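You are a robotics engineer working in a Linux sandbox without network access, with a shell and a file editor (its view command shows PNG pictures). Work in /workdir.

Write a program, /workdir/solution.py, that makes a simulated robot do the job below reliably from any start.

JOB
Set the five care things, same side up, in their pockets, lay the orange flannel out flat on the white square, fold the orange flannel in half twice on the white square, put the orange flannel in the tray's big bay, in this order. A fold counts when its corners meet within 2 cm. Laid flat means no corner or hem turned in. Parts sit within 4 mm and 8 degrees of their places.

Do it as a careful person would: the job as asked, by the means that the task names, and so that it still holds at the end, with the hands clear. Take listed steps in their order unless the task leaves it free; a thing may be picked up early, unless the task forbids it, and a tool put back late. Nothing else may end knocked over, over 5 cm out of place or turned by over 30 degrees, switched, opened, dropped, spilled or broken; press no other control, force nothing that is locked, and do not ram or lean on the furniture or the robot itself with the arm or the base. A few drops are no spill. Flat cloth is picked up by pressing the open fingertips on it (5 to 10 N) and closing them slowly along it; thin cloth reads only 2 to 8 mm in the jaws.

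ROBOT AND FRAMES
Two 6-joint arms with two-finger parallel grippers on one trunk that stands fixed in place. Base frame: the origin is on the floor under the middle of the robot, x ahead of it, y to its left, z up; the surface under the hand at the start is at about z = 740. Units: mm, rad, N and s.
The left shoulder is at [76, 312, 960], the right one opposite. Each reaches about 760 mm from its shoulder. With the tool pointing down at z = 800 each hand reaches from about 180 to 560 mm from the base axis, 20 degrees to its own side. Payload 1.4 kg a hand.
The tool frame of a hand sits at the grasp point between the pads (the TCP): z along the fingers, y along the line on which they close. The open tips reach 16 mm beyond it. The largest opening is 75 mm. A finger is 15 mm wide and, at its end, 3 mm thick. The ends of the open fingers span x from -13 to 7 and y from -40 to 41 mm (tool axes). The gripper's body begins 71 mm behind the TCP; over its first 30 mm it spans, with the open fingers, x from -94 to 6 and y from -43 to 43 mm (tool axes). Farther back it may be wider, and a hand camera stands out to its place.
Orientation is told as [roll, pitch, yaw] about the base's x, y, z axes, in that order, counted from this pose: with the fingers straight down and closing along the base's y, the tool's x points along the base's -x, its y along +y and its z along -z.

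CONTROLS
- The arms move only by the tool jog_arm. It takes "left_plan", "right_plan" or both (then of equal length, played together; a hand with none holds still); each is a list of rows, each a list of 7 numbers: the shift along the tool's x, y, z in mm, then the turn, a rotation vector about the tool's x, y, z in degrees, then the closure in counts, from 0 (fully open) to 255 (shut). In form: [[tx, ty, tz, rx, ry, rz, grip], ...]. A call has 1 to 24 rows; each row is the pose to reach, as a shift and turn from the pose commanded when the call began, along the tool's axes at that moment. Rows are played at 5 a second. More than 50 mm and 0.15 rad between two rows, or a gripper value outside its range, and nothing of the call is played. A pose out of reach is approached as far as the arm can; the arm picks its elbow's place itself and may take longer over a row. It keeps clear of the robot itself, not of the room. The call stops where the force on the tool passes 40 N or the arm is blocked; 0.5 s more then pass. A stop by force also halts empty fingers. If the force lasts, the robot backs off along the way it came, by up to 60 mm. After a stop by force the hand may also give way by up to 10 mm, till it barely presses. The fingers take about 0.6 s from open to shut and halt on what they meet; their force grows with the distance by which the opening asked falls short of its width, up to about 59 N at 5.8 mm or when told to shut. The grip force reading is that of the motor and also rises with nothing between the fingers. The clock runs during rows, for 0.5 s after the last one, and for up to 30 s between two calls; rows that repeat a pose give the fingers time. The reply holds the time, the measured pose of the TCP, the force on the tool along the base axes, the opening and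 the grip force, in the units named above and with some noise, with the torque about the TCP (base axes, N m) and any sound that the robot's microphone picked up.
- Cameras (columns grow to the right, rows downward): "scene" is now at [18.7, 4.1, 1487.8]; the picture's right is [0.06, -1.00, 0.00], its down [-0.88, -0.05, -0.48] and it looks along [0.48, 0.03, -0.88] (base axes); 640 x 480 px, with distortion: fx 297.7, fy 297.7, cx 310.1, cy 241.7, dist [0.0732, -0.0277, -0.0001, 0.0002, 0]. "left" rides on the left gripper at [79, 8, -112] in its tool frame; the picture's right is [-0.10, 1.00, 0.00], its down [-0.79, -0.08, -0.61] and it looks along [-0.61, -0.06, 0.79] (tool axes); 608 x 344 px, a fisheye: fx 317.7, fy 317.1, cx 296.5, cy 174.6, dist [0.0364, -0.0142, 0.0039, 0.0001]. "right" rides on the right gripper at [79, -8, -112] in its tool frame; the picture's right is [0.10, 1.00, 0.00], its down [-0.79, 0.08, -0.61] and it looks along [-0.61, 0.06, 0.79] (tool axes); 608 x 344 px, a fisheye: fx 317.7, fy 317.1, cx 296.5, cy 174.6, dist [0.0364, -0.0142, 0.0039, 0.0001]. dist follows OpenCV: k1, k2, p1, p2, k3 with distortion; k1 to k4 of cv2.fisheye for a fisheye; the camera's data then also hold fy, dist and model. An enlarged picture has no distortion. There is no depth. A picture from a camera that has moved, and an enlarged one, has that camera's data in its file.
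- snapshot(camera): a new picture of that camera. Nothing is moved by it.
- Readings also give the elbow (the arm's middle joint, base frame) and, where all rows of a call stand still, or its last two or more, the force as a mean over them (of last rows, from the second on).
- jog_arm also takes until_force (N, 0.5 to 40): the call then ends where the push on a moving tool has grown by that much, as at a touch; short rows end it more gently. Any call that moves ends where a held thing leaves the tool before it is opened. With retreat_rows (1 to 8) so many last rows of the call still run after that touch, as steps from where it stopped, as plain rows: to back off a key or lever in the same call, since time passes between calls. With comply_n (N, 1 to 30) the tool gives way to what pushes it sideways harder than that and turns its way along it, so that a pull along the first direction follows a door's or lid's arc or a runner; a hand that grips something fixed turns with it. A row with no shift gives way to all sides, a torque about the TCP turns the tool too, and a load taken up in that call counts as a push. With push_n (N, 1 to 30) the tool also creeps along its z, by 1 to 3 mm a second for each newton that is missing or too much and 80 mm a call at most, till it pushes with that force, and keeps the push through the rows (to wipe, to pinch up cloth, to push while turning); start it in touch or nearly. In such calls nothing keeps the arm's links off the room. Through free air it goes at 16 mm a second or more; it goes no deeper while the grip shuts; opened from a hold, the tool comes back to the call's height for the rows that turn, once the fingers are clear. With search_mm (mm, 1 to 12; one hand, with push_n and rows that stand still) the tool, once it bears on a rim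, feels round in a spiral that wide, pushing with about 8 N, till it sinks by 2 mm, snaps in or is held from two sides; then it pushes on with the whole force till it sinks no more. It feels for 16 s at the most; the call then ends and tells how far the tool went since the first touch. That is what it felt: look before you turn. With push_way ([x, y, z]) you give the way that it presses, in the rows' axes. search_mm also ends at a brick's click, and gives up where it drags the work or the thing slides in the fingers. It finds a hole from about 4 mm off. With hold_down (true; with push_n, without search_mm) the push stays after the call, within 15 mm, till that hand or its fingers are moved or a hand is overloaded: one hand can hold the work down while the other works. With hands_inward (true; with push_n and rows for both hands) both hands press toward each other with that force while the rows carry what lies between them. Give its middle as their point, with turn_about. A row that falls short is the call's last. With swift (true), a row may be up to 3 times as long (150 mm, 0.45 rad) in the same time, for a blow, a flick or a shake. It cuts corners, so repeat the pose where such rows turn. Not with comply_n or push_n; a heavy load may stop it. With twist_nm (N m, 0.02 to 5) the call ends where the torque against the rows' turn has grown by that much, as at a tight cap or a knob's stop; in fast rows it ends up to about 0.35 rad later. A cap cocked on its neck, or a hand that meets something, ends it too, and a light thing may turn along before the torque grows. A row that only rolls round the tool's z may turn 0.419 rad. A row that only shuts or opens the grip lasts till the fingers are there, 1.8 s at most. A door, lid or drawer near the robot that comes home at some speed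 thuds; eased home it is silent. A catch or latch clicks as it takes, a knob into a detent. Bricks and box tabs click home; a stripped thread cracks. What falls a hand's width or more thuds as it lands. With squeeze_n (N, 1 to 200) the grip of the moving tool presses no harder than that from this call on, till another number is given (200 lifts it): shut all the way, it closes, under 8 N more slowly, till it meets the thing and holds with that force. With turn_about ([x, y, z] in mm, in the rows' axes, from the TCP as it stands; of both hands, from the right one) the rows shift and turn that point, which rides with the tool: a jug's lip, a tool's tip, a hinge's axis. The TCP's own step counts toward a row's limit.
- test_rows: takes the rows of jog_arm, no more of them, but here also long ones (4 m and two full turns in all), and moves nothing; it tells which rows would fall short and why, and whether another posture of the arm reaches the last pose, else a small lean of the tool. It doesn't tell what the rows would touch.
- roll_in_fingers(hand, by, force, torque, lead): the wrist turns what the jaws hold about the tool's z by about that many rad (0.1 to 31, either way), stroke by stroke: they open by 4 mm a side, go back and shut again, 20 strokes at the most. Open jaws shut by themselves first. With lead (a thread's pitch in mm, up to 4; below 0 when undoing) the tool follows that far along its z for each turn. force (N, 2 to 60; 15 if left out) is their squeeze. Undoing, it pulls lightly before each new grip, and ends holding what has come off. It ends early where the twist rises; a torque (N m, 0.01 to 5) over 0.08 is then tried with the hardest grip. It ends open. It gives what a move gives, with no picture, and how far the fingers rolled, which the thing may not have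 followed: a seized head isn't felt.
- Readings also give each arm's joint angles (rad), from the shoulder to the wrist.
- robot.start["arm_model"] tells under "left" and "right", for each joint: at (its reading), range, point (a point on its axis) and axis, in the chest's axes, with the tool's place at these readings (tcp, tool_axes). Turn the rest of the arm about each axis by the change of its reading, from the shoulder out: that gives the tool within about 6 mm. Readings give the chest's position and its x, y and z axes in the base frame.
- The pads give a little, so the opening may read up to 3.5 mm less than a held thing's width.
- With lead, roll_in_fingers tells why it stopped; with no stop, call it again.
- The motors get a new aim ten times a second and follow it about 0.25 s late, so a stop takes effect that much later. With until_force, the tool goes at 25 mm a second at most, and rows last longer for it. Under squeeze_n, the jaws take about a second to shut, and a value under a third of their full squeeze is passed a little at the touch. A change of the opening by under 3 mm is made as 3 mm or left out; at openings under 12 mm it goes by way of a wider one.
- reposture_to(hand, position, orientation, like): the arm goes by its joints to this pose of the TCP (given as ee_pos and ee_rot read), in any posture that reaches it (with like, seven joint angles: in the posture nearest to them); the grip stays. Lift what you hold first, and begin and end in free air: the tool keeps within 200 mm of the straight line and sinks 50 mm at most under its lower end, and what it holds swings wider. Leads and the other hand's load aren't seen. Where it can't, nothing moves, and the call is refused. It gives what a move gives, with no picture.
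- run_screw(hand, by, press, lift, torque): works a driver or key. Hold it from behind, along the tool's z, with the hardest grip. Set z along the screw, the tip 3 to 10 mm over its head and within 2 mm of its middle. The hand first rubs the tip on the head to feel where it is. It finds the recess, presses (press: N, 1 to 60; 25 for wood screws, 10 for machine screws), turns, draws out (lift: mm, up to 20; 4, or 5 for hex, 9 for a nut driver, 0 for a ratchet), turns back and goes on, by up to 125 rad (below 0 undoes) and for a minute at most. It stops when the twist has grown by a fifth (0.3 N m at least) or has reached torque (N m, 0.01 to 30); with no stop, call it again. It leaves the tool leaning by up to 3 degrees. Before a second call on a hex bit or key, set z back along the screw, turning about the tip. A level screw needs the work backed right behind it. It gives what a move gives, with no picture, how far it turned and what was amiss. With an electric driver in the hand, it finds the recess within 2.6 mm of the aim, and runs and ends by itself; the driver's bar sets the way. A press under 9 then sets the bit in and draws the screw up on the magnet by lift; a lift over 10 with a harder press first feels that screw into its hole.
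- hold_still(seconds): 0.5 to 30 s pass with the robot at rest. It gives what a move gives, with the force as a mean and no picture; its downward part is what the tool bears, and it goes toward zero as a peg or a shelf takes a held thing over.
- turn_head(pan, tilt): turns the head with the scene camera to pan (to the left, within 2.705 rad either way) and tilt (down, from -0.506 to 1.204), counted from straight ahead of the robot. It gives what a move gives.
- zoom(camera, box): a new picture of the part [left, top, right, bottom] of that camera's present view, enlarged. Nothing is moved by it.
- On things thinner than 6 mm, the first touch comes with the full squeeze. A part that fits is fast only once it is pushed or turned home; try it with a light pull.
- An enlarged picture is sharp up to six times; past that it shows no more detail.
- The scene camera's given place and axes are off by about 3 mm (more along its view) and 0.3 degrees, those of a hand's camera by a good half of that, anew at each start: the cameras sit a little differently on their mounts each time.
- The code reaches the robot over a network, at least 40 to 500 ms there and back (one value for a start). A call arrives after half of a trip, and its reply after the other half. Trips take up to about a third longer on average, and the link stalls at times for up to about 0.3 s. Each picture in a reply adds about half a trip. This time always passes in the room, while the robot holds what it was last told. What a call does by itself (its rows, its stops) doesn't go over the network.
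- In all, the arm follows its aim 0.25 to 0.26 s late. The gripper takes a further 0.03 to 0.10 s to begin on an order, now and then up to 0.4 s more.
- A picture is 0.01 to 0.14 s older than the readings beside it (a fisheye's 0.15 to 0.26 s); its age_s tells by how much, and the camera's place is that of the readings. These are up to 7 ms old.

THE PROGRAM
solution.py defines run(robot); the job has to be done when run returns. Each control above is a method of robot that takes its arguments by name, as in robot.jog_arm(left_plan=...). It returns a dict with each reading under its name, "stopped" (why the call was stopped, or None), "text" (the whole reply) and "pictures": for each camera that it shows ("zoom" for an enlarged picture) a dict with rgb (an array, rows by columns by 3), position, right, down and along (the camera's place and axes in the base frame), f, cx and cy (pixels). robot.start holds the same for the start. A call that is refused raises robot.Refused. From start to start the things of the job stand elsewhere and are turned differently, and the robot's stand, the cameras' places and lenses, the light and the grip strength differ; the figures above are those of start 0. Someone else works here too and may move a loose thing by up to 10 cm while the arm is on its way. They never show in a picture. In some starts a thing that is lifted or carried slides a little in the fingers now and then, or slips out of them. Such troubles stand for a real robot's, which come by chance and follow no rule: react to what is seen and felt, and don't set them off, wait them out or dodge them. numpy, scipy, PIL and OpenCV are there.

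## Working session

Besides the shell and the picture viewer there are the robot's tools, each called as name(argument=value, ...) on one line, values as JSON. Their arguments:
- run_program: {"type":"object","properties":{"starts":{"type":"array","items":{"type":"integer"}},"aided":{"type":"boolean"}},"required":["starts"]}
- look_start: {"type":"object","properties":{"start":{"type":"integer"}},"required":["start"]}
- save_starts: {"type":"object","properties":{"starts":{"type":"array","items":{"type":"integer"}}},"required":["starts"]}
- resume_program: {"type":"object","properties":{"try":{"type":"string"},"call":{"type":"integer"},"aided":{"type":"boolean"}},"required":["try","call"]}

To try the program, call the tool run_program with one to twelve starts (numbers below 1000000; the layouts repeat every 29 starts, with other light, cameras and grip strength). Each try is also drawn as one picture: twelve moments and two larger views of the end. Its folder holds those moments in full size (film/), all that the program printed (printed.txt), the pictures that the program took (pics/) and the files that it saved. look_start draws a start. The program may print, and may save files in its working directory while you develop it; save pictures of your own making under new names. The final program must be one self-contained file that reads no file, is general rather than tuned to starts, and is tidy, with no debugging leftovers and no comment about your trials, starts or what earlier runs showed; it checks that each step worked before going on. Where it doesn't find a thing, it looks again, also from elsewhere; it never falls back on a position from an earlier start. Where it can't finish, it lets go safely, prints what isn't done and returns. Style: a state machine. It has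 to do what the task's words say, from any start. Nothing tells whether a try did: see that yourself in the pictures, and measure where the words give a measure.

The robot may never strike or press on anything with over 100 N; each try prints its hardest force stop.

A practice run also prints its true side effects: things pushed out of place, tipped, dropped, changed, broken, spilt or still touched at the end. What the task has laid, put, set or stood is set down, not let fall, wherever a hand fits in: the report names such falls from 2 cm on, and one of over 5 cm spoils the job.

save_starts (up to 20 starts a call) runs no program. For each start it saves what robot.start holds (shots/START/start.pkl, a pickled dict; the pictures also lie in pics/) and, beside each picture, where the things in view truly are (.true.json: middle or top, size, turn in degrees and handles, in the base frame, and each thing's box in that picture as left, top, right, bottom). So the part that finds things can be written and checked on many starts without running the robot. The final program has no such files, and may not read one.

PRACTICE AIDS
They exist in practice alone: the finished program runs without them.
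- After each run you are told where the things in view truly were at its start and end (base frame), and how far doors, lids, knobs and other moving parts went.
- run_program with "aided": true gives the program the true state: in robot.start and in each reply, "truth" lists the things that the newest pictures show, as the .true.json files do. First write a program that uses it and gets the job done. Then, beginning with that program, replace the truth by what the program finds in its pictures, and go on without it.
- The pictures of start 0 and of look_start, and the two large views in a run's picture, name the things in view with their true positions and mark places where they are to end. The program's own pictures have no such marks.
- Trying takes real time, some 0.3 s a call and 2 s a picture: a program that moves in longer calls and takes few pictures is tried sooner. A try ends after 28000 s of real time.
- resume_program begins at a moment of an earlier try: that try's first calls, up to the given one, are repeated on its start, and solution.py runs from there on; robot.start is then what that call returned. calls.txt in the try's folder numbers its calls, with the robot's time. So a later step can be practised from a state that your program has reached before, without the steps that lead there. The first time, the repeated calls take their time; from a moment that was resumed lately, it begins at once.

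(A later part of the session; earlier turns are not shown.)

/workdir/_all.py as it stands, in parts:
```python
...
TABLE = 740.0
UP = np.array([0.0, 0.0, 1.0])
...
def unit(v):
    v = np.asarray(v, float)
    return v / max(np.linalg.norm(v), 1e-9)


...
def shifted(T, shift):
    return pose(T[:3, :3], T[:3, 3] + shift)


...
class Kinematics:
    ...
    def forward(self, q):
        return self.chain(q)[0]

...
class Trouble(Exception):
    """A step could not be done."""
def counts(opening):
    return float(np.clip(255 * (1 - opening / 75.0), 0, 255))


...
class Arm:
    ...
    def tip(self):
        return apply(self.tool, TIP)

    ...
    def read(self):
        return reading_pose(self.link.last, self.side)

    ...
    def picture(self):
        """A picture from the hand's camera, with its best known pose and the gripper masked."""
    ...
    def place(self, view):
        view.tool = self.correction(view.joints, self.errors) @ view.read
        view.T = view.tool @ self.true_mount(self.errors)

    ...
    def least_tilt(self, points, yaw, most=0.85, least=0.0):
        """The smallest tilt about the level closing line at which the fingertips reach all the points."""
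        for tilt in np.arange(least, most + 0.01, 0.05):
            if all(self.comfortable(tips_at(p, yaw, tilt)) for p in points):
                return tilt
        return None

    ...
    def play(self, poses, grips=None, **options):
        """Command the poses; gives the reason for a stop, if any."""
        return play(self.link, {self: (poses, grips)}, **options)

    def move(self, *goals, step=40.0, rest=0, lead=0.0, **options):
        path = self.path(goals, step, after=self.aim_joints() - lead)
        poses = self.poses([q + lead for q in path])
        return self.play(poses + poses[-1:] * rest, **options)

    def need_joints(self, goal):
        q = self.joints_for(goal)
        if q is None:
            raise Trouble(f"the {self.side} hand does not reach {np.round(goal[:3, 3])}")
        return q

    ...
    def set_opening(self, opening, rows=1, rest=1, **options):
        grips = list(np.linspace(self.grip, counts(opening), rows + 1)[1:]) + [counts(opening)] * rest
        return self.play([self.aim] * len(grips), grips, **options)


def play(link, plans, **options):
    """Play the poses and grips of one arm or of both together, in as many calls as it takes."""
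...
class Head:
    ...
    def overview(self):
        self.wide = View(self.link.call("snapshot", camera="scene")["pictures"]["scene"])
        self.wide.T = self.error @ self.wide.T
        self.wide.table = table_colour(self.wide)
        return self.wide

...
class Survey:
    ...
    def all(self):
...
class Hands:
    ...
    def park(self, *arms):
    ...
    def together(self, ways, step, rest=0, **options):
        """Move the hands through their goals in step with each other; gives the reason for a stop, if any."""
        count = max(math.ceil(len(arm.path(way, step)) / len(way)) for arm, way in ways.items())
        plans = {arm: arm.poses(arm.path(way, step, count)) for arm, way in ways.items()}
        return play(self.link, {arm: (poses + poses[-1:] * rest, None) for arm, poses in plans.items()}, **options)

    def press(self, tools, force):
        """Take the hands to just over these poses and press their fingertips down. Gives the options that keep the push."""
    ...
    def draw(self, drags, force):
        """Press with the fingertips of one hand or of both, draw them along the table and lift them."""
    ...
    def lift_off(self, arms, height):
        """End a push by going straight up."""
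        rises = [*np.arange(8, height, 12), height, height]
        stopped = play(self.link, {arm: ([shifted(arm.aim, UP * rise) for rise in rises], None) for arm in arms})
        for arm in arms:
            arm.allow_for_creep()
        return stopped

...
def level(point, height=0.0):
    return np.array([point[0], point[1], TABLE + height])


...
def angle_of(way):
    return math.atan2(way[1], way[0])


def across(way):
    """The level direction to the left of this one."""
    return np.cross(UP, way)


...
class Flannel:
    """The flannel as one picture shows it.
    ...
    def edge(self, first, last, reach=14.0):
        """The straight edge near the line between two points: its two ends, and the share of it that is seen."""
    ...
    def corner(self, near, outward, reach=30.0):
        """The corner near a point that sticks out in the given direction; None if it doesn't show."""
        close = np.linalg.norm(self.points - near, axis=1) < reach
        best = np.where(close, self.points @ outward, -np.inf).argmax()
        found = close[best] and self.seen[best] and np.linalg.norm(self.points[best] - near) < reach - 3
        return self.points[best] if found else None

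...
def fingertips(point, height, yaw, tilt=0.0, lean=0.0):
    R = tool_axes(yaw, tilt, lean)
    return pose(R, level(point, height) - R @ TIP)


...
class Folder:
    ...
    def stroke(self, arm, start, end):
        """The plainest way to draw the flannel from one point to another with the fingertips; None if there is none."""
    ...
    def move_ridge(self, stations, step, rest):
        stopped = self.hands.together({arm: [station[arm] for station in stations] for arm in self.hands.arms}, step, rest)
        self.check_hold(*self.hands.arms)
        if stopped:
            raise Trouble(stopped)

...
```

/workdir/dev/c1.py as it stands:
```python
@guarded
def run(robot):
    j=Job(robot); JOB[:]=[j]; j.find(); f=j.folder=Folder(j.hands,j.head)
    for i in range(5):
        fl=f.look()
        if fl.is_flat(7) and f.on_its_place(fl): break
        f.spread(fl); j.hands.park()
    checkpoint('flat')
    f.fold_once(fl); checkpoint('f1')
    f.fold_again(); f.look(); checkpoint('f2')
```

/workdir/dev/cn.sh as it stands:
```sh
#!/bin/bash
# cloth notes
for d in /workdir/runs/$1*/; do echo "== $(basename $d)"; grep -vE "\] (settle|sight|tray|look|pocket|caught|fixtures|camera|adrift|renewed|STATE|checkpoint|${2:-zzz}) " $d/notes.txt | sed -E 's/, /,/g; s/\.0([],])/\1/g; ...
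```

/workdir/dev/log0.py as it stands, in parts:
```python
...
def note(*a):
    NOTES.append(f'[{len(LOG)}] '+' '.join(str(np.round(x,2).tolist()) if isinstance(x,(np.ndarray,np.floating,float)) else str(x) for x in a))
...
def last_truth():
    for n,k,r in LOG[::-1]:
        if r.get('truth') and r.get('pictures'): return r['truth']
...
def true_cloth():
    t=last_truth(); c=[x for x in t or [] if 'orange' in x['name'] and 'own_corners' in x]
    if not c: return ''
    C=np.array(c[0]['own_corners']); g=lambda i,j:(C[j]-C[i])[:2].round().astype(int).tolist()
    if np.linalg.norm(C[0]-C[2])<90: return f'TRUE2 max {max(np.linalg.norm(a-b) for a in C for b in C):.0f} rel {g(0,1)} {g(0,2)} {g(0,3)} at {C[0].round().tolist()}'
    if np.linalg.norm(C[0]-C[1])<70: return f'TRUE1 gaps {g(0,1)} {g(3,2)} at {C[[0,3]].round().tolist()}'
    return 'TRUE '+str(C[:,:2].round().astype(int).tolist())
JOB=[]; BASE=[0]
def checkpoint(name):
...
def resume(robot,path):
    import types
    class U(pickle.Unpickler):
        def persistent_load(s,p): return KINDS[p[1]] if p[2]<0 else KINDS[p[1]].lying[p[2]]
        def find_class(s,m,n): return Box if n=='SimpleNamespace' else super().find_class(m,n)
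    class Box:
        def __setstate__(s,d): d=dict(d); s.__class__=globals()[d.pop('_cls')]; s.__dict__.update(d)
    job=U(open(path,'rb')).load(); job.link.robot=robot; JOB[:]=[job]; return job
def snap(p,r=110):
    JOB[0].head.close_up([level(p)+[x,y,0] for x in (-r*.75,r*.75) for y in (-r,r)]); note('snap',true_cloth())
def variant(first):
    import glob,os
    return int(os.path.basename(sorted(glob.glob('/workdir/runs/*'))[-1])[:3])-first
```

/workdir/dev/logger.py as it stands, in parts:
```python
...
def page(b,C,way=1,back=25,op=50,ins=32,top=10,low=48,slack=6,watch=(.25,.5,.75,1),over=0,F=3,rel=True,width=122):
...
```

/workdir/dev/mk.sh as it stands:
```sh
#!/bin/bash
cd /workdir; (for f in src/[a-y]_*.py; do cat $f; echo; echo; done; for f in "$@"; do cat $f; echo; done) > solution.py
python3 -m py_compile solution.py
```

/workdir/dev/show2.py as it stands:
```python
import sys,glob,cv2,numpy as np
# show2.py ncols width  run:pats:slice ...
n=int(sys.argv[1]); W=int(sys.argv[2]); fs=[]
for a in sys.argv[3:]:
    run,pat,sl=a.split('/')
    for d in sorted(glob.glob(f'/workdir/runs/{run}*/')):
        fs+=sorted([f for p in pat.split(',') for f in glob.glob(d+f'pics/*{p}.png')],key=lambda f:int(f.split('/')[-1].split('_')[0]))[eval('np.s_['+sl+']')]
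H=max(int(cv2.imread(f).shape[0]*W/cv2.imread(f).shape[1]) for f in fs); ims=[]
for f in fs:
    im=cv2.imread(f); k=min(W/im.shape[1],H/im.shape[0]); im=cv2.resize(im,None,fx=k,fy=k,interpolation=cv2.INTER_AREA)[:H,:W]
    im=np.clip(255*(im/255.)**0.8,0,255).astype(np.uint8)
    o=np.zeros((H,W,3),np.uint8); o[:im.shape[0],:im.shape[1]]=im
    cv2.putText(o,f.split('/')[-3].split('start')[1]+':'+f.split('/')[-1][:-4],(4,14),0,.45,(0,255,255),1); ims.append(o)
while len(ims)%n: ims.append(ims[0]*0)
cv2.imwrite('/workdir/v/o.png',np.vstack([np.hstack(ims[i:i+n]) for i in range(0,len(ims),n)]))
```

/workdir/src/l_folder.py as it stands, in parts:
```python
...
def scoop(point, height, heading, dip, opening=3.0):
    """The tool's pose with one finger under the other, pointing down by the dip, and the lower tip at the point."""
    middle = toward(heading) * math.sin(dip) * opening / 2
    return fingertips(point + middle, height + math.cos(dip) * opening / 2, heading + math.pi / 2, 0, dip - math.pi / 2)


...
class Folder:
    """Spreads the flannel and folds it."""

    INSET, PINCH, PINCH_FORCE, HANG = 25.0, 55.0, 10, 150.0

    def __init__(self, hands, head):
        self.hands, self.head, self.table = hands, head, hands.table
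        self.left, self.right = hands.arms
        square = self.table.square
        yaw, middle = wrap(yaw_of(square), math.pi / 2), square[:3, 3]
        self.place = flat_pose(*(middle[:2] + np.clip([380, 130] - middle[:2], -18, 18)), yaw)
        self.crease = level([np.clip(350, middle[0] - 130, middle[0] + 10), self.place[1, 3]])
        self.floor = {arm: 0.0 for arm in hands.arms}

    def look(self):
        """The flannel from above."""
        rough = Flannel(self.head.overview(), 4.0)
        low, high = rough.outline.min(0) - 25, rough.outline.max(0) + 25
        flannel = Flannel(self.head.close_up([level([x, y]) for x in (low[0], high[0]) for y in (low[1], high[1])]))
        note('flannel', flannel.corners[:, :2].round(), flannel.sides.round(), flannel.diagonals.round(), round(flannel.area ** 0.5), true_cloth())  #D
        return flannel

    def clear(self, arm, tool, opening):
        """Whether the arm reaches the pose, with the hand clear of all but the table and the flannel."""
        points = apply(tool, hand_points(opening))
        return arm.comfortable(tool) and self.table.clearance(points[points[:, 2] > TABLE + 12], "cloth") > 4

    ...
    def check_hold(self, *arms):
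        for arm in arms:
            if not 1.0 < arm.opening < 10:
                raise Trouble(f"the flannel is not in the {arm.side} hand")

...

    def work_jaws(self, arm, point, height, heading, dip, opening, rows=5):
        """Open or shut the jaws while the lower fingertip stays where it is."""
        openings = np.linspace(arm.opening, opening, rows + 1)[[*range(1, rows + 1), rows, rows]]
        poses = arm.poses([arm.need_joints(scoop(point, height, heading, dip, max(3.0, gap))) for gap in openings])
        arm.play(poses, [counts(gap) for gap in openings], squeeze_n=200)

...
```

```bash
cd /workdir && python3 - <<'E'
import re
s=open('src/l_folder.py').read()
a=s.index('    def work_jaws(')
s=s[:a]+'''    def work_jaws(self, arm, point, height, heading, dips, opening, rows=5):
        """Open or shut the jaws, going from one dip to another, while the lower fingertip stays where it is."""
        stages = np.linspace([arm.opening, dips[0]], [opening, dips[1]], rows + 1)[[*range(1, rows + 1), rows, rows]]
        poses = [arm.kin.forward(arm.need_joints(scoop(point, height, heading, dip, max(3.0, gap)))) for gap, dip in stages]
        arm.play(poses, [counts(gap) for gap, _ in stages], squeeze_n=200)

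    def hem(self, flannel):
        """The right and the left corner of the doubled flannel's hems."""
        right = flannel.corner(self.crease + self.place[:3, :3] @ [125, -126, 0], self.place[:3, :3] @ [1, -1, 0], 60)
        if right is None:
            raise Trouble("the flannel's first fold has failed")
        first, last, share = flannel.edge(right, right + self.place[:3, 1] * Flannel.SIDE, 25)
        note('hem', right, first, last, share, true_cloth())  #D
        return right, right + unit(last - right) * Flannel.SIDE

    def fold_again(self):
        """Slide the left hand's lower finger along under the strip's end, clamp it there and turn it over like a page."""
        arm, floor = self.left, self.floor[self.left]
        right, left = self.hem(self.look())
        along, start = unit(right - left), level(arm.tip)
        outward = across(along)
        self.work_jaws(arm, start, floor + 2, angle_of(outward), (self.STEEP, self.STEEP), self.GAPE)
        turn, clamp = start - along * 7 + outward * 5, left + along * 12 - outward * 48
        arm.move(*[scoop(start + (turn - start) * s, floor + 1, angle_of(outward) - s * math.pi / 2,
                         self.STEEP + (self.SHALLOW - self.STEEP) * s, self.GAPE) for s in np.linspace(0.25, 1, 4)], step=16, rest=2)
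        arm.move(*[scoop(clamp + along * deeper, floor - 1, angle_of(along), self.SHALLOW, self.GAPE) for deeper in (0, 8)], step=6, rest=2)
        self.work_jaws(arm, clamp + along * 8, floor + 1, angle_of(along), (self.SHALLOW, self.STEEP), 0)
        note('clamp', arm.opening, arm.tip - clamp)  #D
        self.check_hold(arm)
        checkpoint('zip')  #D
        self.turn_page()

    def turn_page(self):
        arm = self.left
        right, left = self.hem(self.look())
        along, start = unit(right - left), level(arm.tip)
        radius = ((left + right) / 2 - start) @ along
        end, away = start + along * 2 * radius, along * 30 + UP * 22
        heading = angle_of(along)
        last_dip = next((dip for dip in np.radians(np.arange(100, 40, -5))
                         if all(self.clear(arm, shifted(scoop(end, 12, heading, dip), move), 16) for move in (0, away))), self.STEEP)
        note('page', start, radius, (left - start) @ across(along), math.degrees(last_dip))  #D

        def station(s):
            reach = radius - 3 * math.sin(math.pi * s)
            point = start + along * (radius - reach * math.cos(math.pi * s))
            dip = self.STEEP + (last_dip - self.STEEP) * min(1, 1.3 * s)
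            return scoop(point, self.floor[arm] + 5 + 6 * s + reach * math.sin(math.pi * s), heading, dip)

        arm.move(*map(station, np.arange(1, 17) / 16), step=14, rest=2)
        self.check_hold(arm)
        note('held', arm.tip - end)  #D
        snap(end)  #D
        arm.set_opening(16, 4, 2)
        arm.move(shifted(arm.tool, away), step=8)
        self.hands.park(arm)
'''
s=s.replace("    INSET, PINCH, PINCH_FORCE, HANG = 25.0, 55.0, 10, 150.0\n","    INSET, PINCH, PINCH_FORCE, HANG = 25.0, 55.0, 10, 150.0\n    GAPE, SHALLOW, STEEP = 40.0, math.pi / 6, math.pi / 4\n")
open('src/l_folder.py','w').write(s)
E
dev/mk.sh dev/log0.py src/z_main.py dev/c1.py
```

```text
(no output)
```

run_program(starts=[6,14,13], aided=true)

```text
start 6: the program ran to its end; ended at 181 s after 78 calls; force stops 0; side effects: flannel is still touched; picture: runs/051_start6/film.png
truly, at the start (base frame, mm): wooden care tray middle [347.0, -151.0, 751.0], turned 83.0 degrees; small wax tin middle [298.0, 447.0, 753.0], turned -70.0 degrees; crepe eraser middle [304.0, -412.0, 754.0], turned 3.0 degrees; small wax tin middle [663.0, -275.0, 753.0], turned 16.0 degrees; cream jar middle [620.0, 274.0, 764.0], turned -89.0 degrees; welt brush middle [548.0, 495.0, 758.0], turned -154.0 degrees; orange flannel middle [491.0, 185.0, 749.0], its own corners [[398.0, 99.0, 741.0], [533.0, 30.0, 743.0], [588.0, 272.0, 741.0], [446.0, 336.0, 741.0]], 57% lying open; white square top [347.0, 180.0, 740.0], turned -90.0 degrees; tray's big bay top [339.0, -217.0, 745.0], turned 83.0 degrees
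truly, at the end (base frame, mm): wooden care tray middle [347.0, -151.0, 751.0], turned 83.0 degrees; small wax tin middle [298.0, 447.0, 753.0], turned -70.0 degrees; crepe eraser middle [304.0, -412.0, 754.0], turned 3.0 degrees; small wax tin middle [663.0, -275.0, 753.0], turned 16.0 degrees; cream jar middle [620.0, 274.0, 764.0], turned -89.0 degrees; welt brush middle [548.0, 495.0, 758.0], turned -154.0 degrees; orange flannel middle [409.0, 169.0, 745.0], its own corners [[379.0, 35.0, 741.0], [434.0, 23.0, 741.0], [525.0, 262.0, 741.0], [448.0, 270.0, 741.0]], 56% lying open; white square top [347.0, 180.0, 740.0], turned -90.0 degrees; tray's big bay top [339.0, -217.0, 745.0], turned 83.0 degrees
EXC

start 14: the program ran to its end; ended at 277 s after 126 calls; force stops 0; side effects: none; picture: runs/051_start14/film.png
truly, at the start (base frame, mm): wooden care tray middle [465.0, -184.0, 751.0], turned 180.0 degrees; small wax tin middle [496.0, 286.0, 753.0], turned 173.0 degrees; crepe eraser middle [540.0, -567.0, 754.0], turned -115.0 degrees; small wax tin middle [405.0, -391.0, 753.0], turned 5.0 degrees; cream jar middle [384.0, 425.0, 764.0], turned -116.0 degrees; welt brush middle [524.0, 384.0, 758.0], turned 103.0 degrees; orange flannel middle [491.0, 85.0, 749.0], its own corners [[398.0, -1.0, 741.0], [533.0, -70.0, 743.0], [588.0, 172.0, 741.0], [446.0, 236.0, 741.0]], 57% lying open; white square top [347.0, 80.0, 740.0], turned -90.0 degrees; tray's big bay top [531.0, -184.0, 745.0], turned 180.0 degrees
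truly, at the end (base frame, mm): wooden care tray middle [465.0, -184.0, 751.0], turned 180.0 degrees; small wax tin middle [531.0, 284.0, 753.0], turned 173.0 degrees; crepe eraser middle [540.0, -567.0, 754.0], turned -115.0 degrees; small wax tin middle [405.0, -391.0, 753.0], turned 5.0 degrees; cream jar middle [384.0, 425.0, 764.0], turned -116.0 degrees; welt brush middle [524.0, 384.0, 758.0], turned 103.0 degrees; orange flannel middle [398.0, 23.0, 746.0], its own corners [[456.0, -34.0, 741.0], [463.0, -24.0, 743.0], [435.0, -62.0, 741.0], [457.0, -40.0, 746.0]], 29% lying open; white square top [347.0, 80.0, 740.0], turned -90.0 degrees; tray's big bay top [531.0, -184.0, 745.0], turned 180.0 degrees

start 13: the program ran to its end; ended at 161 s after 65 calls; force stops 0; side effects: flannel is still touched; picture: runs/051_start13/film.png
truly, at the start (base frame, mm): wooden care tray middle [493.0, -165.0, 751.0], turned -156.0 degrees; small wax tin middle [672.0, 387.0, 753.0], turned 102.0 degrees; crepe eraser middle [744.0, -374.0, 754.0], turned 64.0 degrees; small wax tin middle [438.0, -421.0, 753.0], turned -173.0 degrees; cream jar middle [372.0, 411.0, 764.0], turned 15.0 degrees; welt brush middle [428.0, 522.0, 758.0], turned -73.0 degrees; orange flannel middle [541.0, 185.0, 749.0], its own corners [[448.0, 99.0, 741.0], [583.0, 30.0, 743.0], [638.0, 272.0, 741.0], [496.0, 336.0, 741.0]], 57% lying open; white square top [397.0, 180.0, 740.0], turned -90.0 degrees; tray's big bay top [554.0, -138.0, 745.0], turned -156.0 degrees
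truly, at the end (base frame, mm): wooden care tray middle [493.0, -165.0, 751.0], turned -156.0 degrees; small wax tin middle [672.0, 387.0, 753.0], turned 102.0 degrees; crepe eraser middle [744.0, -374.0, 754.0], turned 64.0 degrees; small wax tin middle [438.0, -421.0, 753.0], turned -173.0 degrees; cream jar middle [372.0, 411.0, 764.0], turned 15.0 degrees; welt brush middle [428.0, 522.0, 758.0], turned -73.0 degrees; orange flannel middle [498.0, 166.0, 840.0], its own corners [[502.0, 40.0, 782.0], [513.0, 32.0, 792.0], [496.0, 288.0, 785.0], [495.0, 296.0, 785.0]], 16% lying open; white square top [397.0, 180.0, 740.0], turned -90.0 degrees
EXC
```

```bash
cd /workdir && dev/cn.sh 051 "pressed|drawn|spread" 22 230
```

```text
== 051_start13
         ~~~~^^^^^^^
  File "solution.py",line 2328,in run
    f.fold_once(fl); checkpoint('f1')
    ~~~~~~~~~~~^^^^
  File "solution.py",line 2071,in fold_once
    self.move_ridge([{arm: self.ridge_end(arm,top - outward * self.HANG * s,span,last_yaw,6 + 117 * up,last_tilts[arm],
    ~~~~~~~~~~~~~~~^^^^^^^^^^^^^^^^^^^^^^^^^^^^^^^^^^^^^^^^^^^^^^^^^^^^^^^^^^^^^^^^^^^^^^^^^^^^^^^^^^^^^^^^^^^^^^^^^^^^^^^^^
                                          s * math.pi / 4 * (arm is left)) for arm in tilts} for s,up in TOW],10,2)
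                                          ^^^^^^^^^^^^^^^^^^^^^^^^^^^^^^^^^^^^^^^^^^^^^^^^^^^^^^^^^^^^^^^^^^^^^^^^^^^^
  File "solution.py",line 2048,in move_ridge
    stopped = self.hands.together({arm: [station[arm] for station in stations] for arm in self.hands.arms},step,rest)
  File "solution.py",line 1529,in together
    count = max(math.ceil(len(arm.path(way,step)) / len(way)) for arm,way in ways.items())
  File "solution.py",line 1529,in <genexpr>
    count = max(math.ceil(len(arm.path(way,step)) / len(way)) for arm,way in ways.items())
                              ~~~~~~~~^^^^^^^^^^^
  File "solution.py",line 674,in path
    q1 = self.need_joints(goal)
  File "solution.py",line 715,in need_joints
    raise Trouble(f"the {self.side} hand does not reach {np.round(goal[:3,3])}")
<run_path>.Trouble: the left hand does not reach [339. 270. 757.]

== 051_start14
[39] flannel [[397,-2],[530,-71],[584,169],[445,232]] [150,245,153,239] [253,314] 183 TRUE [[398,-1],[533,-70],[588,172],[446,236]]
[50] flannel [[243,-27],[496,-18],[470,232],[249,225]] [253,251,221,252] [344,346] 243 TRUE [[245,-27],[500,-17],[473,236],[249,227]]
[60] flannel [[243,-30],[496,-18],[471,233],[249,225]] [254,252,223,255] [348,347] 244 TRUE [[244,-29],[500,-17],[474,237],[249,228]]
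[70] flannel [[248,-32],[503,-21],[473,233],[252,223]] [255,256,221,255] [348,350] 245 TRUE [[250,-32],[507,-20],[476,237],[253,226]]
[80] flannel [[247,-33],[502,-21],[474,233],[252,223]] [255,256,222,256] [350,350] 246 TRUE [[249,-33],[506,-20],[477,238],[253,226]]
[91] corners right [[6.4,0.3],[5.8,2]]
[94] pinched right [381.85,-10.37,741.89] 2.4 None
[96] corners left [[-10.3,-13.6],[1.8,-5.5]]
[99] pinched left [363.61,193.9,736.08] 2.4 None
[110] flannel [[342,-25],[461,-25],[456,221],[353,222]] [118,246,103,247] [271,269] 172 TRUE1 gaps [8,10] [-17,9] at [[456,-34,741],[460,224,741]]
[110] hem [452.53,-34.23,740] [461.35,-34.25,740] [454.4,217.76,740] 1.0 TRUE1 gaps [8,10] [-17,9] at [[456,-34,741],[460,224,741]]
[115] clamp 2.4 [-1.45,-12.21,3.31]
[117] flannel [[341,-25],[461,-25],[471,215],[352,231]] [120,240,121,256] [273,278] 175 TRUE1 gaps [7,9] [-15,7] at [[456,-33,741],[467,214,757]]
[117] hem [452.58,-34.38,740] [460,-34.4,740] [461.23,217.6,740] 1.0 TRUE1 gaps [7,9] [-15,7] at [[456,-33,741],[467,214,757]]
[117] page [404.86,193.9,740] 100.51 55.52 90.0
[119] held [-1.37,-1.24,12.23]
[120] snap TRUE2 max 54 rel [7,10] [-12,27] [4,30] at [456,-34,741]
[126] flannel [[345,-49],[456,-42],[466,84],[334,83]] [111,126,131,132] [179,174] 129 TRUE2 max 47 rel [7,10] [-21,-28] [1,-6] at [456,-34,741]
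== 051_start6
[50] flannel [[244,43],[499,34],[494,287],[246,291]] [255,253,248,248] [349,361] 249 TRUE [[244,45],[501,37],[495,293],[244,296]]
[53] corners right [[1.2,2.5],[0.5,3.5]]
[56] pinched right [374.36,57.38,742.34] 2.4 None
[58] corners left [[-6.4,-17.7],[-2.1,-3.5]]
[62] pinched left [367.1,251.86,741.5] 4.4 None
[73] flannel [[325,46],[456,31],[460,284],[367,288]] [131,253,93,245] [274,271] 175 TRUE1 gaps [55,7] [83,16] at [[402,28,741],[378,274,741]]
[73] hem [455.63,31.3,740] [458.34,31.28,740] [467.88,283.24,740] 0.72 TRUE1 gaps [55,7] [83,16] at [[402,28,741],[378,274,741]]
[78] clamp 0.0 [-2.22,-9.69,6.3]
[78] Traceback (most recent call last):
  File "solution.py",line 2153,in run
    try: body(robot)
         ~~~~^^^^^^^
  File "solution.py",line 2329,in run
    f.fold_again(); f.look(); checkpoint('f2')
    ~~~~~~~~~~~~^^
  File "solution.py",line 2105,in fold_again
    self.check_hold(arm)
    ~~~~~~~~~~~~~~~^^^^^
  File "solution.py",line 2039,in check_hold
    raise Trouble(f"the flannel is not in the {arm.side} hand")
<run_path>.Trouble: the flannel is not in the left hand
```

```bash
cd /workdir && ls runs/051_start6/pics | tail -12; python3 dev/show2.py 4 400 051_start6/zoom,left,right/-4: 051_start14/zoom,left,right/-8:
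```

```text
060_scene.json
060_scene.png
061_zoom.json
061_zoom.png
065_right.json
065_right.png
072_left.json
072_left.png
090_scene.json
090_scene.png
091_zoom.json
091_zoom.png
```

View /workdir/v/o.png

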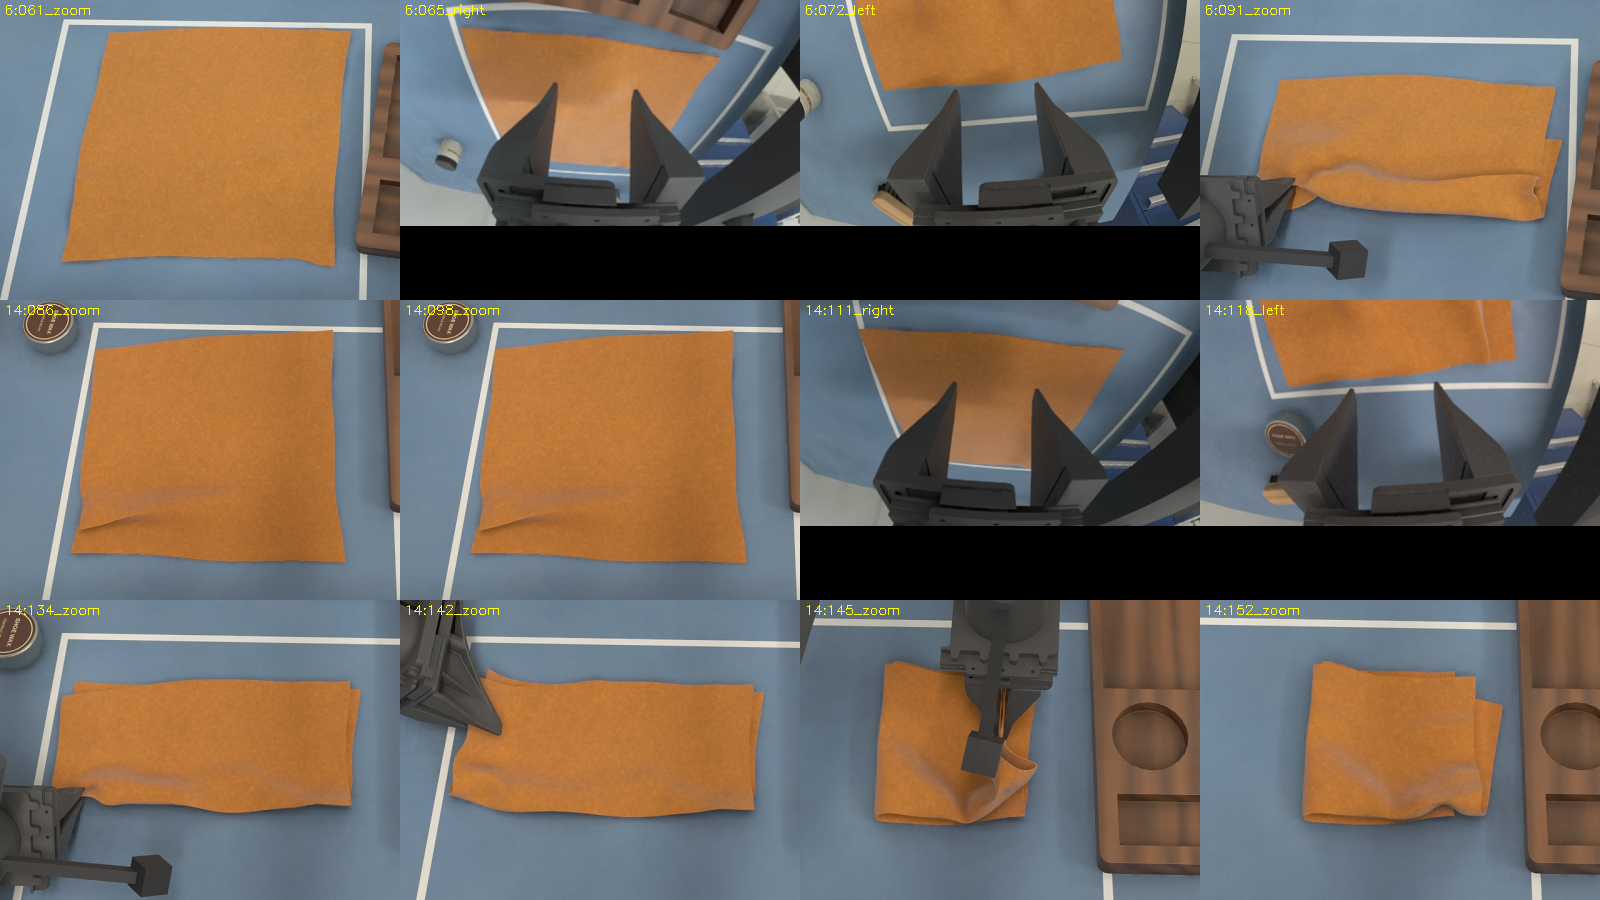

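```bash
cd /workdir && ls runs/051_start6/film; cat runs/051_start6/calls.txt | sed -n 55,80p | cut -c1-150; python3 - <<'E'
import cv2,glob,numpy as np
fs=sorted(glob.glob('/workdir/runs/051_start6/film/*.png'))
print(cv2.imread(fs[0]).shape)
E
```

```text
00_0s.png
01_5s.png
02_31s.png
03_47s.png
04_61s.png
05_70s.png
06_96s.png
07_104s.png
08_121s.png
09_140s.png
10_166s.png
11_181s.png
55 111.0 s jog_arm
56 116.3 s jog_arm
57 121.3 s jog_arm
58 121.5 s snapshot
59 124.1 s jog_arm
60 126.4 s jog_arm
61 131.8 s jog_arm
62 138.5 s jog_arm
63 140.3 s jog_arm
64 143.3 s jog_arm
65 146.9 s jog_arm
66 152.5 s jog_arm
67 154.8 s jog_arm
68 157.5 s jog_arm
69 159.4 s jog_arm
70 164.9 s jog_arm
71 165.9 s reposture_to
72 166.1 s snapshot
73 166.4 s zoom
74 168.6 s jog_arm
75 174.2 s jog_arm
76 175.3 s jog_arm
77 179.0 s jog_arm
78 181.2 s jog_arm
(400, 640, 3)
```

```bash
cd /workdir && cat > dev/peek.py <<'E'
def run(robot):
    r=robot.snapshot(camera='scene')
    r=robot.zoom(camera='scene',box=[110,170,350,350])
    for t in r['truth']:
        if 'own_corners' in t: print(t['own_corners'])
    robot.snapshot(camera='left'); robot.snapshot(camera='right')
E
cp dev/peek.py solution.py; python3 - <<'E'
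import pickle
s,L,_=pickle.load(open('/workdir/runs/051_start6/log.pkl','rb'))
for i,(n,k,r) in enumerate(L[58:70],59):
    print(i,n,len(k.get('left_plan',[])),len(k.get('right_plan',[])),r.get('left_ee_pos'),r.get('left_opening'),r.get('right_ee_pos'),r.get('right_opening'),r.get('stopped'))
E
```

```text
59 jog_arm 9 0 [366.8, 268.9, 769.1] 54.7 [371.8, 72.3, 761.5] 2.4 None
60 jog_arm 8 0 [367.1, 266.9, 758.1] 54.7 [371.9, 72.4, 761.4] 2.4 None
61 jog_arm 18 0 [369.1, 262.5, 758.1] 12.2 [372.4, 72.8, 763.3] 2.4 stopped in row 12 (left hand): the held thing left the tool; the commanded pose is now the measured one
62 jog_arm 6 0 [369.1, 261.3, 757.5] 4.4 [372.4, 72.8, 763.5] 2.4 None
63 jog_arm 3 3 [368.9, 262.3, 772.0] 2.0 [371.8, 72.0, 778.3] 2.4 None
64 jog_arm 11 11 [367.9, 262.3, 910.1] 2.0 [373.9, 70.0, 913.3] 2.4 None
65 jog_arm 14 14 [500.6, 262.7, 911.7] 2.0 [490.1, 70.5, 918.5] 2.4 None
66 jog_arm 24 24 [366.6, 264.5, 798.0] 2.0 [374.5, 71.1, 805.0] 2.4 None
67 jog_arm 8 8 [342.0, 263.8, 762.4] 2.0 [347.4, 72.2, 769.2] 2.4 None
68 jog_arm 0 6 [342.0, 263.8, 762.4] 2.0 [347.8, 72.0, 769.3] 29.9 None
69 jog_arm 0 6 [342.0, 263.8, 762.4] 2.0 [339.4, 73.3, 820.7] 29.9 None
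70 jog_arm 0 24 [342.1, 263.8, 762.5] 2.0 [222.3, -571.8, 956.4] 29.9 None
```

resume_program(try="051_start6", call=65, aided=true)

```text
start 6: the program ran to its end; ended at 148 s after 4 calls; force stops 0; side effects: flannel is still touched; picture: runs/052_start6/film.png
truly, at the start (base frame, mm): wooden care tray middle [347.0, -151.0, 751.0], turned 83.0 degrees; small wax tin middle [298.0, 447.0, 753.0], turned -70.0 degrees; crepe eraser middle [304.0, -412.0, 754.0], turned 3.0 degrees; small wax tin middle [663.0, -275.0, 753.0], turned 16.0 degrees; cream jar middle [620.0, 274.0, 764.0], turned -89.0 degrees; welt brush middle [548.0, 495.0, 758.0], turned -154.0 degrees; orange flannel middle [491.0, 185.0, 749.0], its own corners [[398.0, 99.0, 741.0], [533.0, 30.0, 743.0], [588.0, 272.0, 741.0], [446.0, 336.0, 741.0]], 57% lying open; white square top [347.0, 180.0, 740.0], turned -90.0 degrees; tray's big bay top [339.0, -217.0, 745.0], turned 83.0 degrees
truly, at the end (base frame, mm): wooden care tray middle [347.0, -151.0, 751.0], turned 83.0 degrees; small wax tin middle [298.0, 447.0, 753.0], turned -70.0 degrees; crepe eraser middle [304.0, -412.0, 754.0], turned 3.0 degrees; small wax tin middle [663.0, -275.0, 753.0], turned 16.0 degrees; cream jar middle [620.0, 274.0, 764.0], turned -89.0 degrees; welt brush middle [548.0, 495.0, 758.0], turned -154.0 degrees; orange flannel middle [496.0, 168.0, 852.0], its own corners [[490.0, 40.0, 801.0], [514.0, 37.0, 792.0], [500.0, 292.0, 788.0], [461.0, 288.0, 821.0]], 17% lying open; white square top [347.0, 180.0, 740.0], turned -90.0 degrees
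[[489.0, 40.0, 801.0], [514.0, 37.0, 792.0], [499.0, 292.0, 788.0], [461.0, 287.0, 821.0]]
```

```bash
cd /workdir && python3 dev/show2.py 3 530 052_start6/zoom,left,right/-3:
```

```text
(no output)
```

View /workdir/v/o.png

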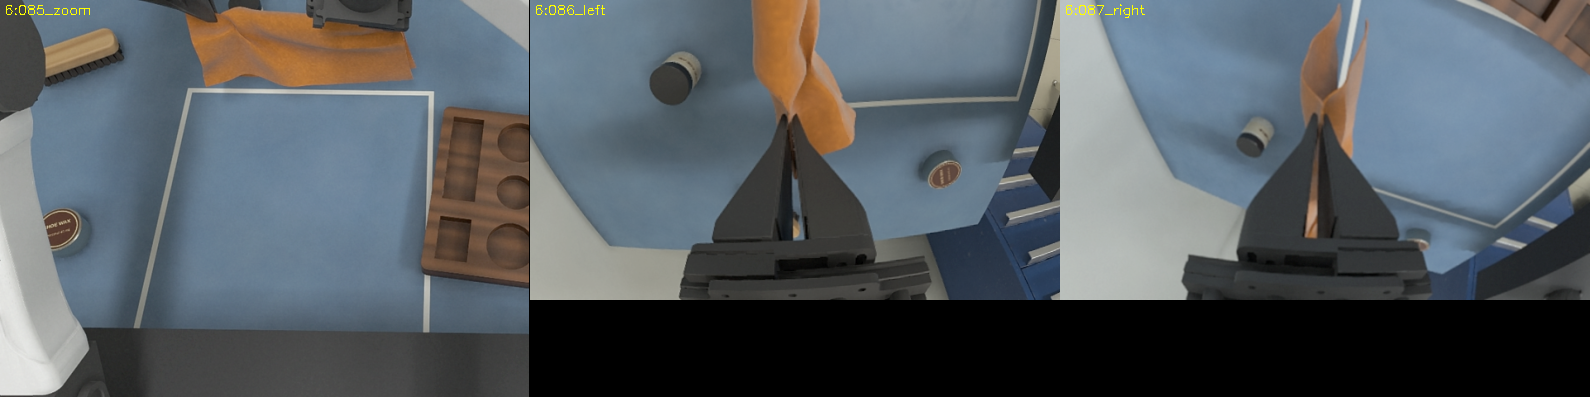

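```bash
cd /workdir && grep -n "^def \|^class " dev/logger.py | tail -32; ls runs | head -60 | tr '\n' ' '; ls dev *.md 2>/dev/null | tr '\n' ' '
```

```text
192:def downway(a): return (a.aim[:3,:3].T@-UP).round(3).tolist()
193:def lowered(T,d): return pose(T[:3,:3],T[:3,3]-UP*d)
194:def pinch2(s,spots,opening=30,push=7,rows=10,mode='pos'):
218:def transfer(b,mid,off,a0,op=55,lift=170,run=150):
242:def near_ok(a,p,z,yaw,tilt,lo,hi,leans=(0,)):
247:def fold2(b,C,op=55,ins=15,tl=-15,tr=42,length=122,endz=10,run=160,shift=80):
261:def edge_grip(a,p,inward,yaw,tilt,op,ins,lean,F=7,rows=12,follow=1.0):
273:def transfer2(b,edge,u,w,op=50,ins=32,lift=150,run=150,lean_end=0,F=3):
288:def outline(v,z=741.):
297:def edge_near(v,p,out,half=38,z=741.):
302:def fold1(b,C,op=55,ins=15,phi=142,length=122,stretch=5,run=160,proud=10,shift=22):
318:def gaps(tag,C,way):
320:def fold2(b,C,op=55,flip=False,into=2,tr=45,length=122,endz=10,run=160,shift=60,rins=8,stretch=2):
338:def pinch1(a,p,yaw,t,op=55,F=7,rows=16):
344:def fold2s(b,C,op=55,into=4,length=135,endz=8,run=190,shift=50,tl=8,F=7,way=-1,watch=False):
363:def strip_frame(C):
365:def frame_at(p,z,y):
367:def page(b,C,way=1,back=25,op=50,ins=32,top=10,low=48,slack=6,watch=(.25,.5,.75,1),over=0,F=3,rel=True,width=122):
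389:def pinch1(a,p,yaw,t,op=55,F=7,rows=16,lean=0):
396:def fold1k(b,C,op=55,ins=15,phi=135,length=122,stretch=5,run=160,shift=22,F=10,lean=45,keep=True):
413:def page2(b,C,top=10,low=48,slack=4,watch=(.5,1),over=0,side=0,endz=14,rel=True):
430:def fold1k(b,C,op=55,ins=15,phi=85,length=122,stretch=5,run=150,cx=400,F=10,lean=45,keep=True):
447:def page2(b,C,top=15,low=48,slack=4,watch=(.5,1),over=0,side=0,endz=14,rel=True):
466:def book(b,C,op=55,a=68,F=10,beta=10,delta=18,lean=41,tilt=22,lift=135,run=150,allow=4,length=122,show=True,tow=0,strip=False):
495:def pinchb(b,spots,t,op=55,F=10,rows=16):
508:def scoop(p,z,heading,dep,op,s):
512:def zip_page(b,C,ins=22,hem=48,op=24,dep=45,z=5,over=0,endlean=10,slack=3,rel=True):
524:def turn_page(b,C,s,over=0,endlean=10,slack=3,rel=True,side=0):
537:def hold(a,p,yaw,tilt,lean,F=3):
540:def unhold(a):
542:def under(b,edge,h,op=40,dep=42,z=3,depth=25,s=1,rise=0):
550:def to_bay(b,bay,head,s=-1,dep=62,lift=135,run=110,inset=38,endz=16,hang=115):
003_start22 004_start0 005_start0 005_start13 005_start23 006_start0 007_start0 008_start0 009_start0 010_start0 011_start0 012_start29 013_start0 013_start29 013_start58 013_start87 014_start0 014_start29 014_start58 015_start0 015_start29 015_start58 015_start87 016_start87 017_start87 018_start87 019_start87 020_start0 020_start29 020_start58 020_start87 021_start87 022_start87 023_start87 024_start87 025_start0 025_start29 025_start58 025_start87 026_start87 027_start87 028_start87 029_start87 030_start87 031_start87 032_start87 033_start87 034_start87 035_start87 036_start10 036_start17 036_start20 036_start22 036_start24 036_start28 037_start8 038_start8 039_start20 039_start8 040_start20 dev: c1.py c2.py cal.pkl cn.sh data.py dry.py e10.py e11.py e12.py e2.py e3.py e4.py e5.py e6.py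 e7.py e8.py e9.py exp_head.py fake.py handfit.py l1.py l2.py l3.py l4.py l5.py l6.py l7.py log0.py logger.py main.py mk.sh multi.py n.sh nt.sh old_kin.py peek.py plan_all.py shape.py show.py show2.py t1.py t10.py t2.py t3.py t4.py t5.py t6.py t7.py t8.py t9.py things.py trace.py util.py x1.py 
```

```bash
cd /workdir && cat >> dev/log0.py <<'E'
def own():
    JOB[0].head.overview()
    return np.array([x for x in last_truth() if 'orange' in x['name'] and 'own_corners' in x][0]['own_corners'])
E
cat > dev/c2.py <<'E'
@guarded
def run(robot):
    j=resume(robot,'/workdir/runs/048_start6/ck_f1.pkl'); self=j.folder; R=self.right
    C=own(); note(C)
    for F,off,sh in [(2,[-30,30],[-20,0]),(2,[-30,30],[20,0]),(5,[-30,30],[-20,0]),(2,[-30,30],[0,-15]),(2,[-30,30],[20,15])]:
        p=level(C[1][:2]+off)
        self.hands.draw([self.stroke(R,p,p+[*sh,0])],F); self.hands.park(R)
        D=own(); note('moved',F,sh,(D-C).round()); C=D; snap([410,170],140)
E
dev/mk.sh dev/log0.py src/z_main.py dev/c2.py
```

```text
(no output)
```

resume_program(try="048_start6", call=70, aided=true)

```text
start 6: the program ran to its end; ended at 268 s after 46 calls; force stops 0; side effects: flannel is still touched; picture: runs/053_start6/film.png
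truly, at the start (base frame, mm): wooden care tray middle [347.0, -151.0, 751.0], turned 83.0 degrees; small wax tin middle [298.0, 447.0, 753.0], turned -70.0 degrees; crepe eraser middle [304.0, -412.0, 754.0], turned 3.0 degrees; small wax tin middle [663.0, -275.0, 753.0], turned 16.0 degrees; cream jar middle [620.0, 274.0, 764.0], turned -89.0 degrees; welt brush middle [548.0, 495.0, 758.0], turned -154.0 degrees; orange flannel middle [491.0, 185.0, 749.0], its own corners [[398.0, 99.0, 741.0], [533.0, 30.0, 743.0], [588.0, 272.0, 741.0], [446.0, 336.0, 741.0]], 57% lying open; white square top [347.0, 180.0, 740.0], turned -90.0 degrees; tray's big bay top [339.0, -217.0, 745.0], turned 83.0 degrees
truly, at the end (base frame, mm): wooden care tray middle [347.0, -151.0, 751.0], turned 83.0 degrees; crepe eraser middle [304.0, -412.0, 754.0], turned 3.0 degrees; small wax tin middle [663.0, -275.0, 753.0], turned 16.0 degrees; cream jar middle [620.0, 274.0, 764.0], turned -89.0 degrees; welt brush middle [548.0, 495.0, 758.0], turned -154.0 degrees; orange flannel middle [409.0, 166.0, 743.0], its own corners [[476.0, 43.0, 741.0], [477.0, 39.0, 744.0], [462.0, 288.0, 742.0], [461.0, 293.0, 741.0]], 51% lying open; white square top [347.0, 180.0, 740.0], turned -90.0 degrees; tray's big bay top [339.0, -217.0, 745.0], turned 83.0 degrees
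```

```bash
cd /workdir && dev/cn.sh 053 "snap" 22 230; python3 dev/show2.py 5 320 053/zoom/-5:
```

```text
== 053_start6
[1] [[461,35,741],[459,29,743],[461,287,742],[459,292,741]]
[4] pressed None (array([-1.08214009,-0.54609486, 7.32342891]),array([-1.1 ,-0.87, 0.84]))
[5] drawn None (array([ 5.52892031,-0.03885705,-2.34284951]),array([3.7 ,2.26,3.37]))
[9] moved 2 [-20,0] [[-11,-4,0],[-11,-3,1],[2,-3,0],[3,-3,0]]
[13] pressed None (array([-1.38474192,-0.53780909, 6.36430217]),array([-0.78,-0.89, 0.84]))
[14] drawn None (array([ 0.68278519, 3.31900607,-2.58699261]),array([-3.22,-2.  , 2.44]))
[18] moved 2 [20,0] [[13,4,0],[15,3,-1],[0,0,0],[0,0,0]]
[22] pressed None (array([-0.50245144,-0.75661832, 2.9023689 ]),array([0.05,0.41,4.73]))
[23] drawn None (array([10.46518985, 2.11293095, 0.98603255]),array([3.9 ,1.86,6.13]))
[27] moved 5 [-20,0] [[-10,-3,0],[-10,-3,0],[0,0,0],[0,0,0]]
[31] pressed None (array([-0.85522362,-0.43703908, 7.78104845]),array([-0.48,-0.6 , 0.72]))
[32] drawn None (array([-0.71742375, 5.96861172,-3.19145533]),array([0.43,3.06,4.13]))
[36] moved 2 [0,-15] [[0,-5,0],[1,-4,0],[0,-3,0],[0,-3,0]]
[40] pressed None (array([-0.17055929, 0.15267608, 6.10116106]),array([-1.15,-1.19, 0.88]))
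[41] drawn None (array([ 0.70610286, 1.26692581,-1.87009284]),array([-3.01,-2.3 , 2.97]))
[45] moved 2 [20,15] [[23,16,0],[23,17,1],[-1,7,0],[-1,7,0]]
```

View /workdir/v/o.png

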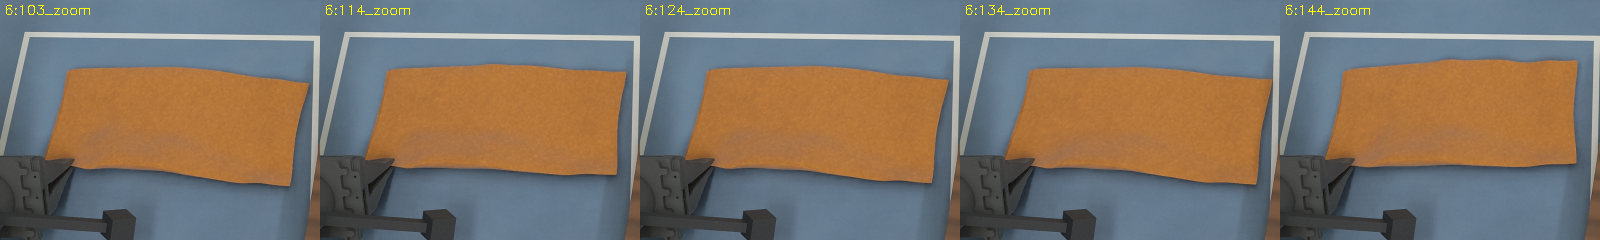

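```bash
cd /workdir && cat > dev/c2.py <<'E'
def edge_pinch(self,arm,p,yaw,tilt,op,F=8):
    arm.grip=counts(op)
    options=self.hands.press({arm:fingertips(p,0,yaw,tilt)},F); self.floor[arm]=arm.tip[2]-TABLE
    stopped=arm.set_opening(0,12,2,squeeze_n=200,**options)
    for _ in range(2): stopped=stopped and arm.set_opening(0,4,2,**options)
    note('pinched',arm.side,arm.tip-p,arm.opening,stopped)
@guarded
def run(robot):
    j=resume(robot,'/workdir/runs/048_start6/ck_flat.pkl'); self=j.folder; R,L=self.right,self.left
    op,ins,side=[(36,22,22),(40,30,22),(30,15,20)][variant(54)]
    C=self.look().corners; along=unit(C[2]-C[1]); out=-across(along); yaw=angle_of(along)
    P={R:C[1]+along*side+out*(op/2-ins),L:C[2]-along*side+out*(op/2-ins)}
    T={R:R.least_tilt([P[R],level(P[R],40)],yaw,least=.1),L:-.1}; note(T[R])
    for a in (R,L): edge_pinch(self,a,P[a],yaw,T[a],op); a.picture()
    self.hands.lift_off(self.hands.arms,15); snap([400,170],150); R.picture(); L.picture()
    S={a:level(a.tip) for a in P}; E={R:C[0]+along*side+out*ins,L:C[3]-along*side+out*ins}
    def st(s,a):
        u=(1-math.cos(math.pi*s))/2
        return fingertips(S[a]+(E[a]-S[a])*u,self.floor[a]+15-7*s+85*math.sin(math.pi*s),yaw,T[a]*(1-u*.6*(a is R)),-.4*u)
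    for ss in (np.arange(1,9)/16,np.arange(9,17)/16):
        self.move_ridge([{a:st(s,a) for a in P} for s in ss],14,2); snap([370,170],150)
    R.picture(); L.picture()
    play(self.hands.link,{a:([a.aim]*5,[counts(o) for o in (8,16,24,24,24)]) for a in P}); snap([370,170],150)
    self.hands.together({a:[shifted(a.tool,UP*50-out*12)] for a in P},10); self.hands.park(); self.look()
E
dev/mk.sh dev/log0.py src/z_main.py dev/c2.py
```

```text
(no output)
```

resume_program(try="048_start6", call=50, aided=true)

```text
start 6: the program ran to its end; ended at 171 s after 30 calls; force stops 0; side effects: none; picture: runs/054_start6/film.png
truly, at the start (base frame, mm): wooden care tray middle [347.0, -151.0, 751.0], turned 83.0 degrees; small wax tin middle [298.0, 447.0, 753.0], turned -70.0 degrees; crepe eraser middle [304.0, -412.0, 754.0], turned 3.0 degrees; small wax tin middle [663.0, -275.0, 753.0], turned 16.0 degrees; cream jar middle [620.0, 274.0, 764.0], turned -89.0 degrees; welt brush middle [548.0, 495.0, 758.0], turned -154.0 degrees; orange flannel middle [491.0, 185.0, 749.0], its own corners [[398.0, 99.0, 741.0], [533.0, 30.0, 743.0], [588.0, 272.0, 741.0], [446.0, 336.0, 741.0]], 57% lying open; white square top [347.0, 180.0, 740.0], turned -90.0 degrees; tray's big bay top [339.0, -217.0, 745.0], turned 83.0 degrees
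truly, at the end (base frame, mm): wooden care tray middle [347.0, -151.0, 751.0], turned 83.0 degrees; small wax tin middle [298.0, 447.0, 753.0], turned -70.0 degrees; crepe eraser middle [304.0, -412.0, 754.0], turned 3.0 degrees; small wax tin middle [663.0, -275.0, 753.0], turned 16.0 degrees; cream jar middle [620.0, 274.0, 764.0], turned -89.0 degrees; welt brush middle [548.0, 495.0, 758.0], turned -154.0 degrees; orange flannel middle [310.0, 167.0, 743.0], its own corners [[266.0, 41.0, 741.0], [235.0, 43.0, 741.0], [242.0, 291.0, 755.0], [273.0, 298.0, 741.0]], 59% lying open; white square top [347.0, 180.0, 740.0], turned -90.0 degrees; tray's big bay top [339.0, -217.0, 745.0], turned 83.0 degrees
```

```bash
cd /workdir && dev/cn.sh 054 "pressed" 22 230; python3 dev/show2.py 4 400 054/zoom,left,right/-11:
```

```text
== 054_start6
[2] flannel [[247,44],[501,35],[495,288],[247,291]] [255,253,247,247] [348,361] 249 TRUE [[246,46],[503,38],[496,295],[246,296]]
[2] 0.45
[6] pinched right [-0.03,5.94,2.15] 2.0 None
[10] pinched left [-2.11,-3.52,0.31] 2.0 None
[13] snap TRUE [[269,38],[495,52],[492,286],[267,296]]
[17] snap TRUE [[267,42],[376,57],[379,288],[271,299]]
[19] snap TRUE1 gaps [-1,23] [-3,-8] at [[266,41,741],[274,299,741]]
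[23] snap TRUE1 gaps [-5,28] [4,-19] at [[266,41,741],[273,298,741]]
[30] flannel [[236,40],[375,38],[378,298],[251,286]] [139,260,128,247] [295,277] 190 TRUE1 gaps [-31,2] [-31,-7] at [[266,41,741],[273,298,741]]
```

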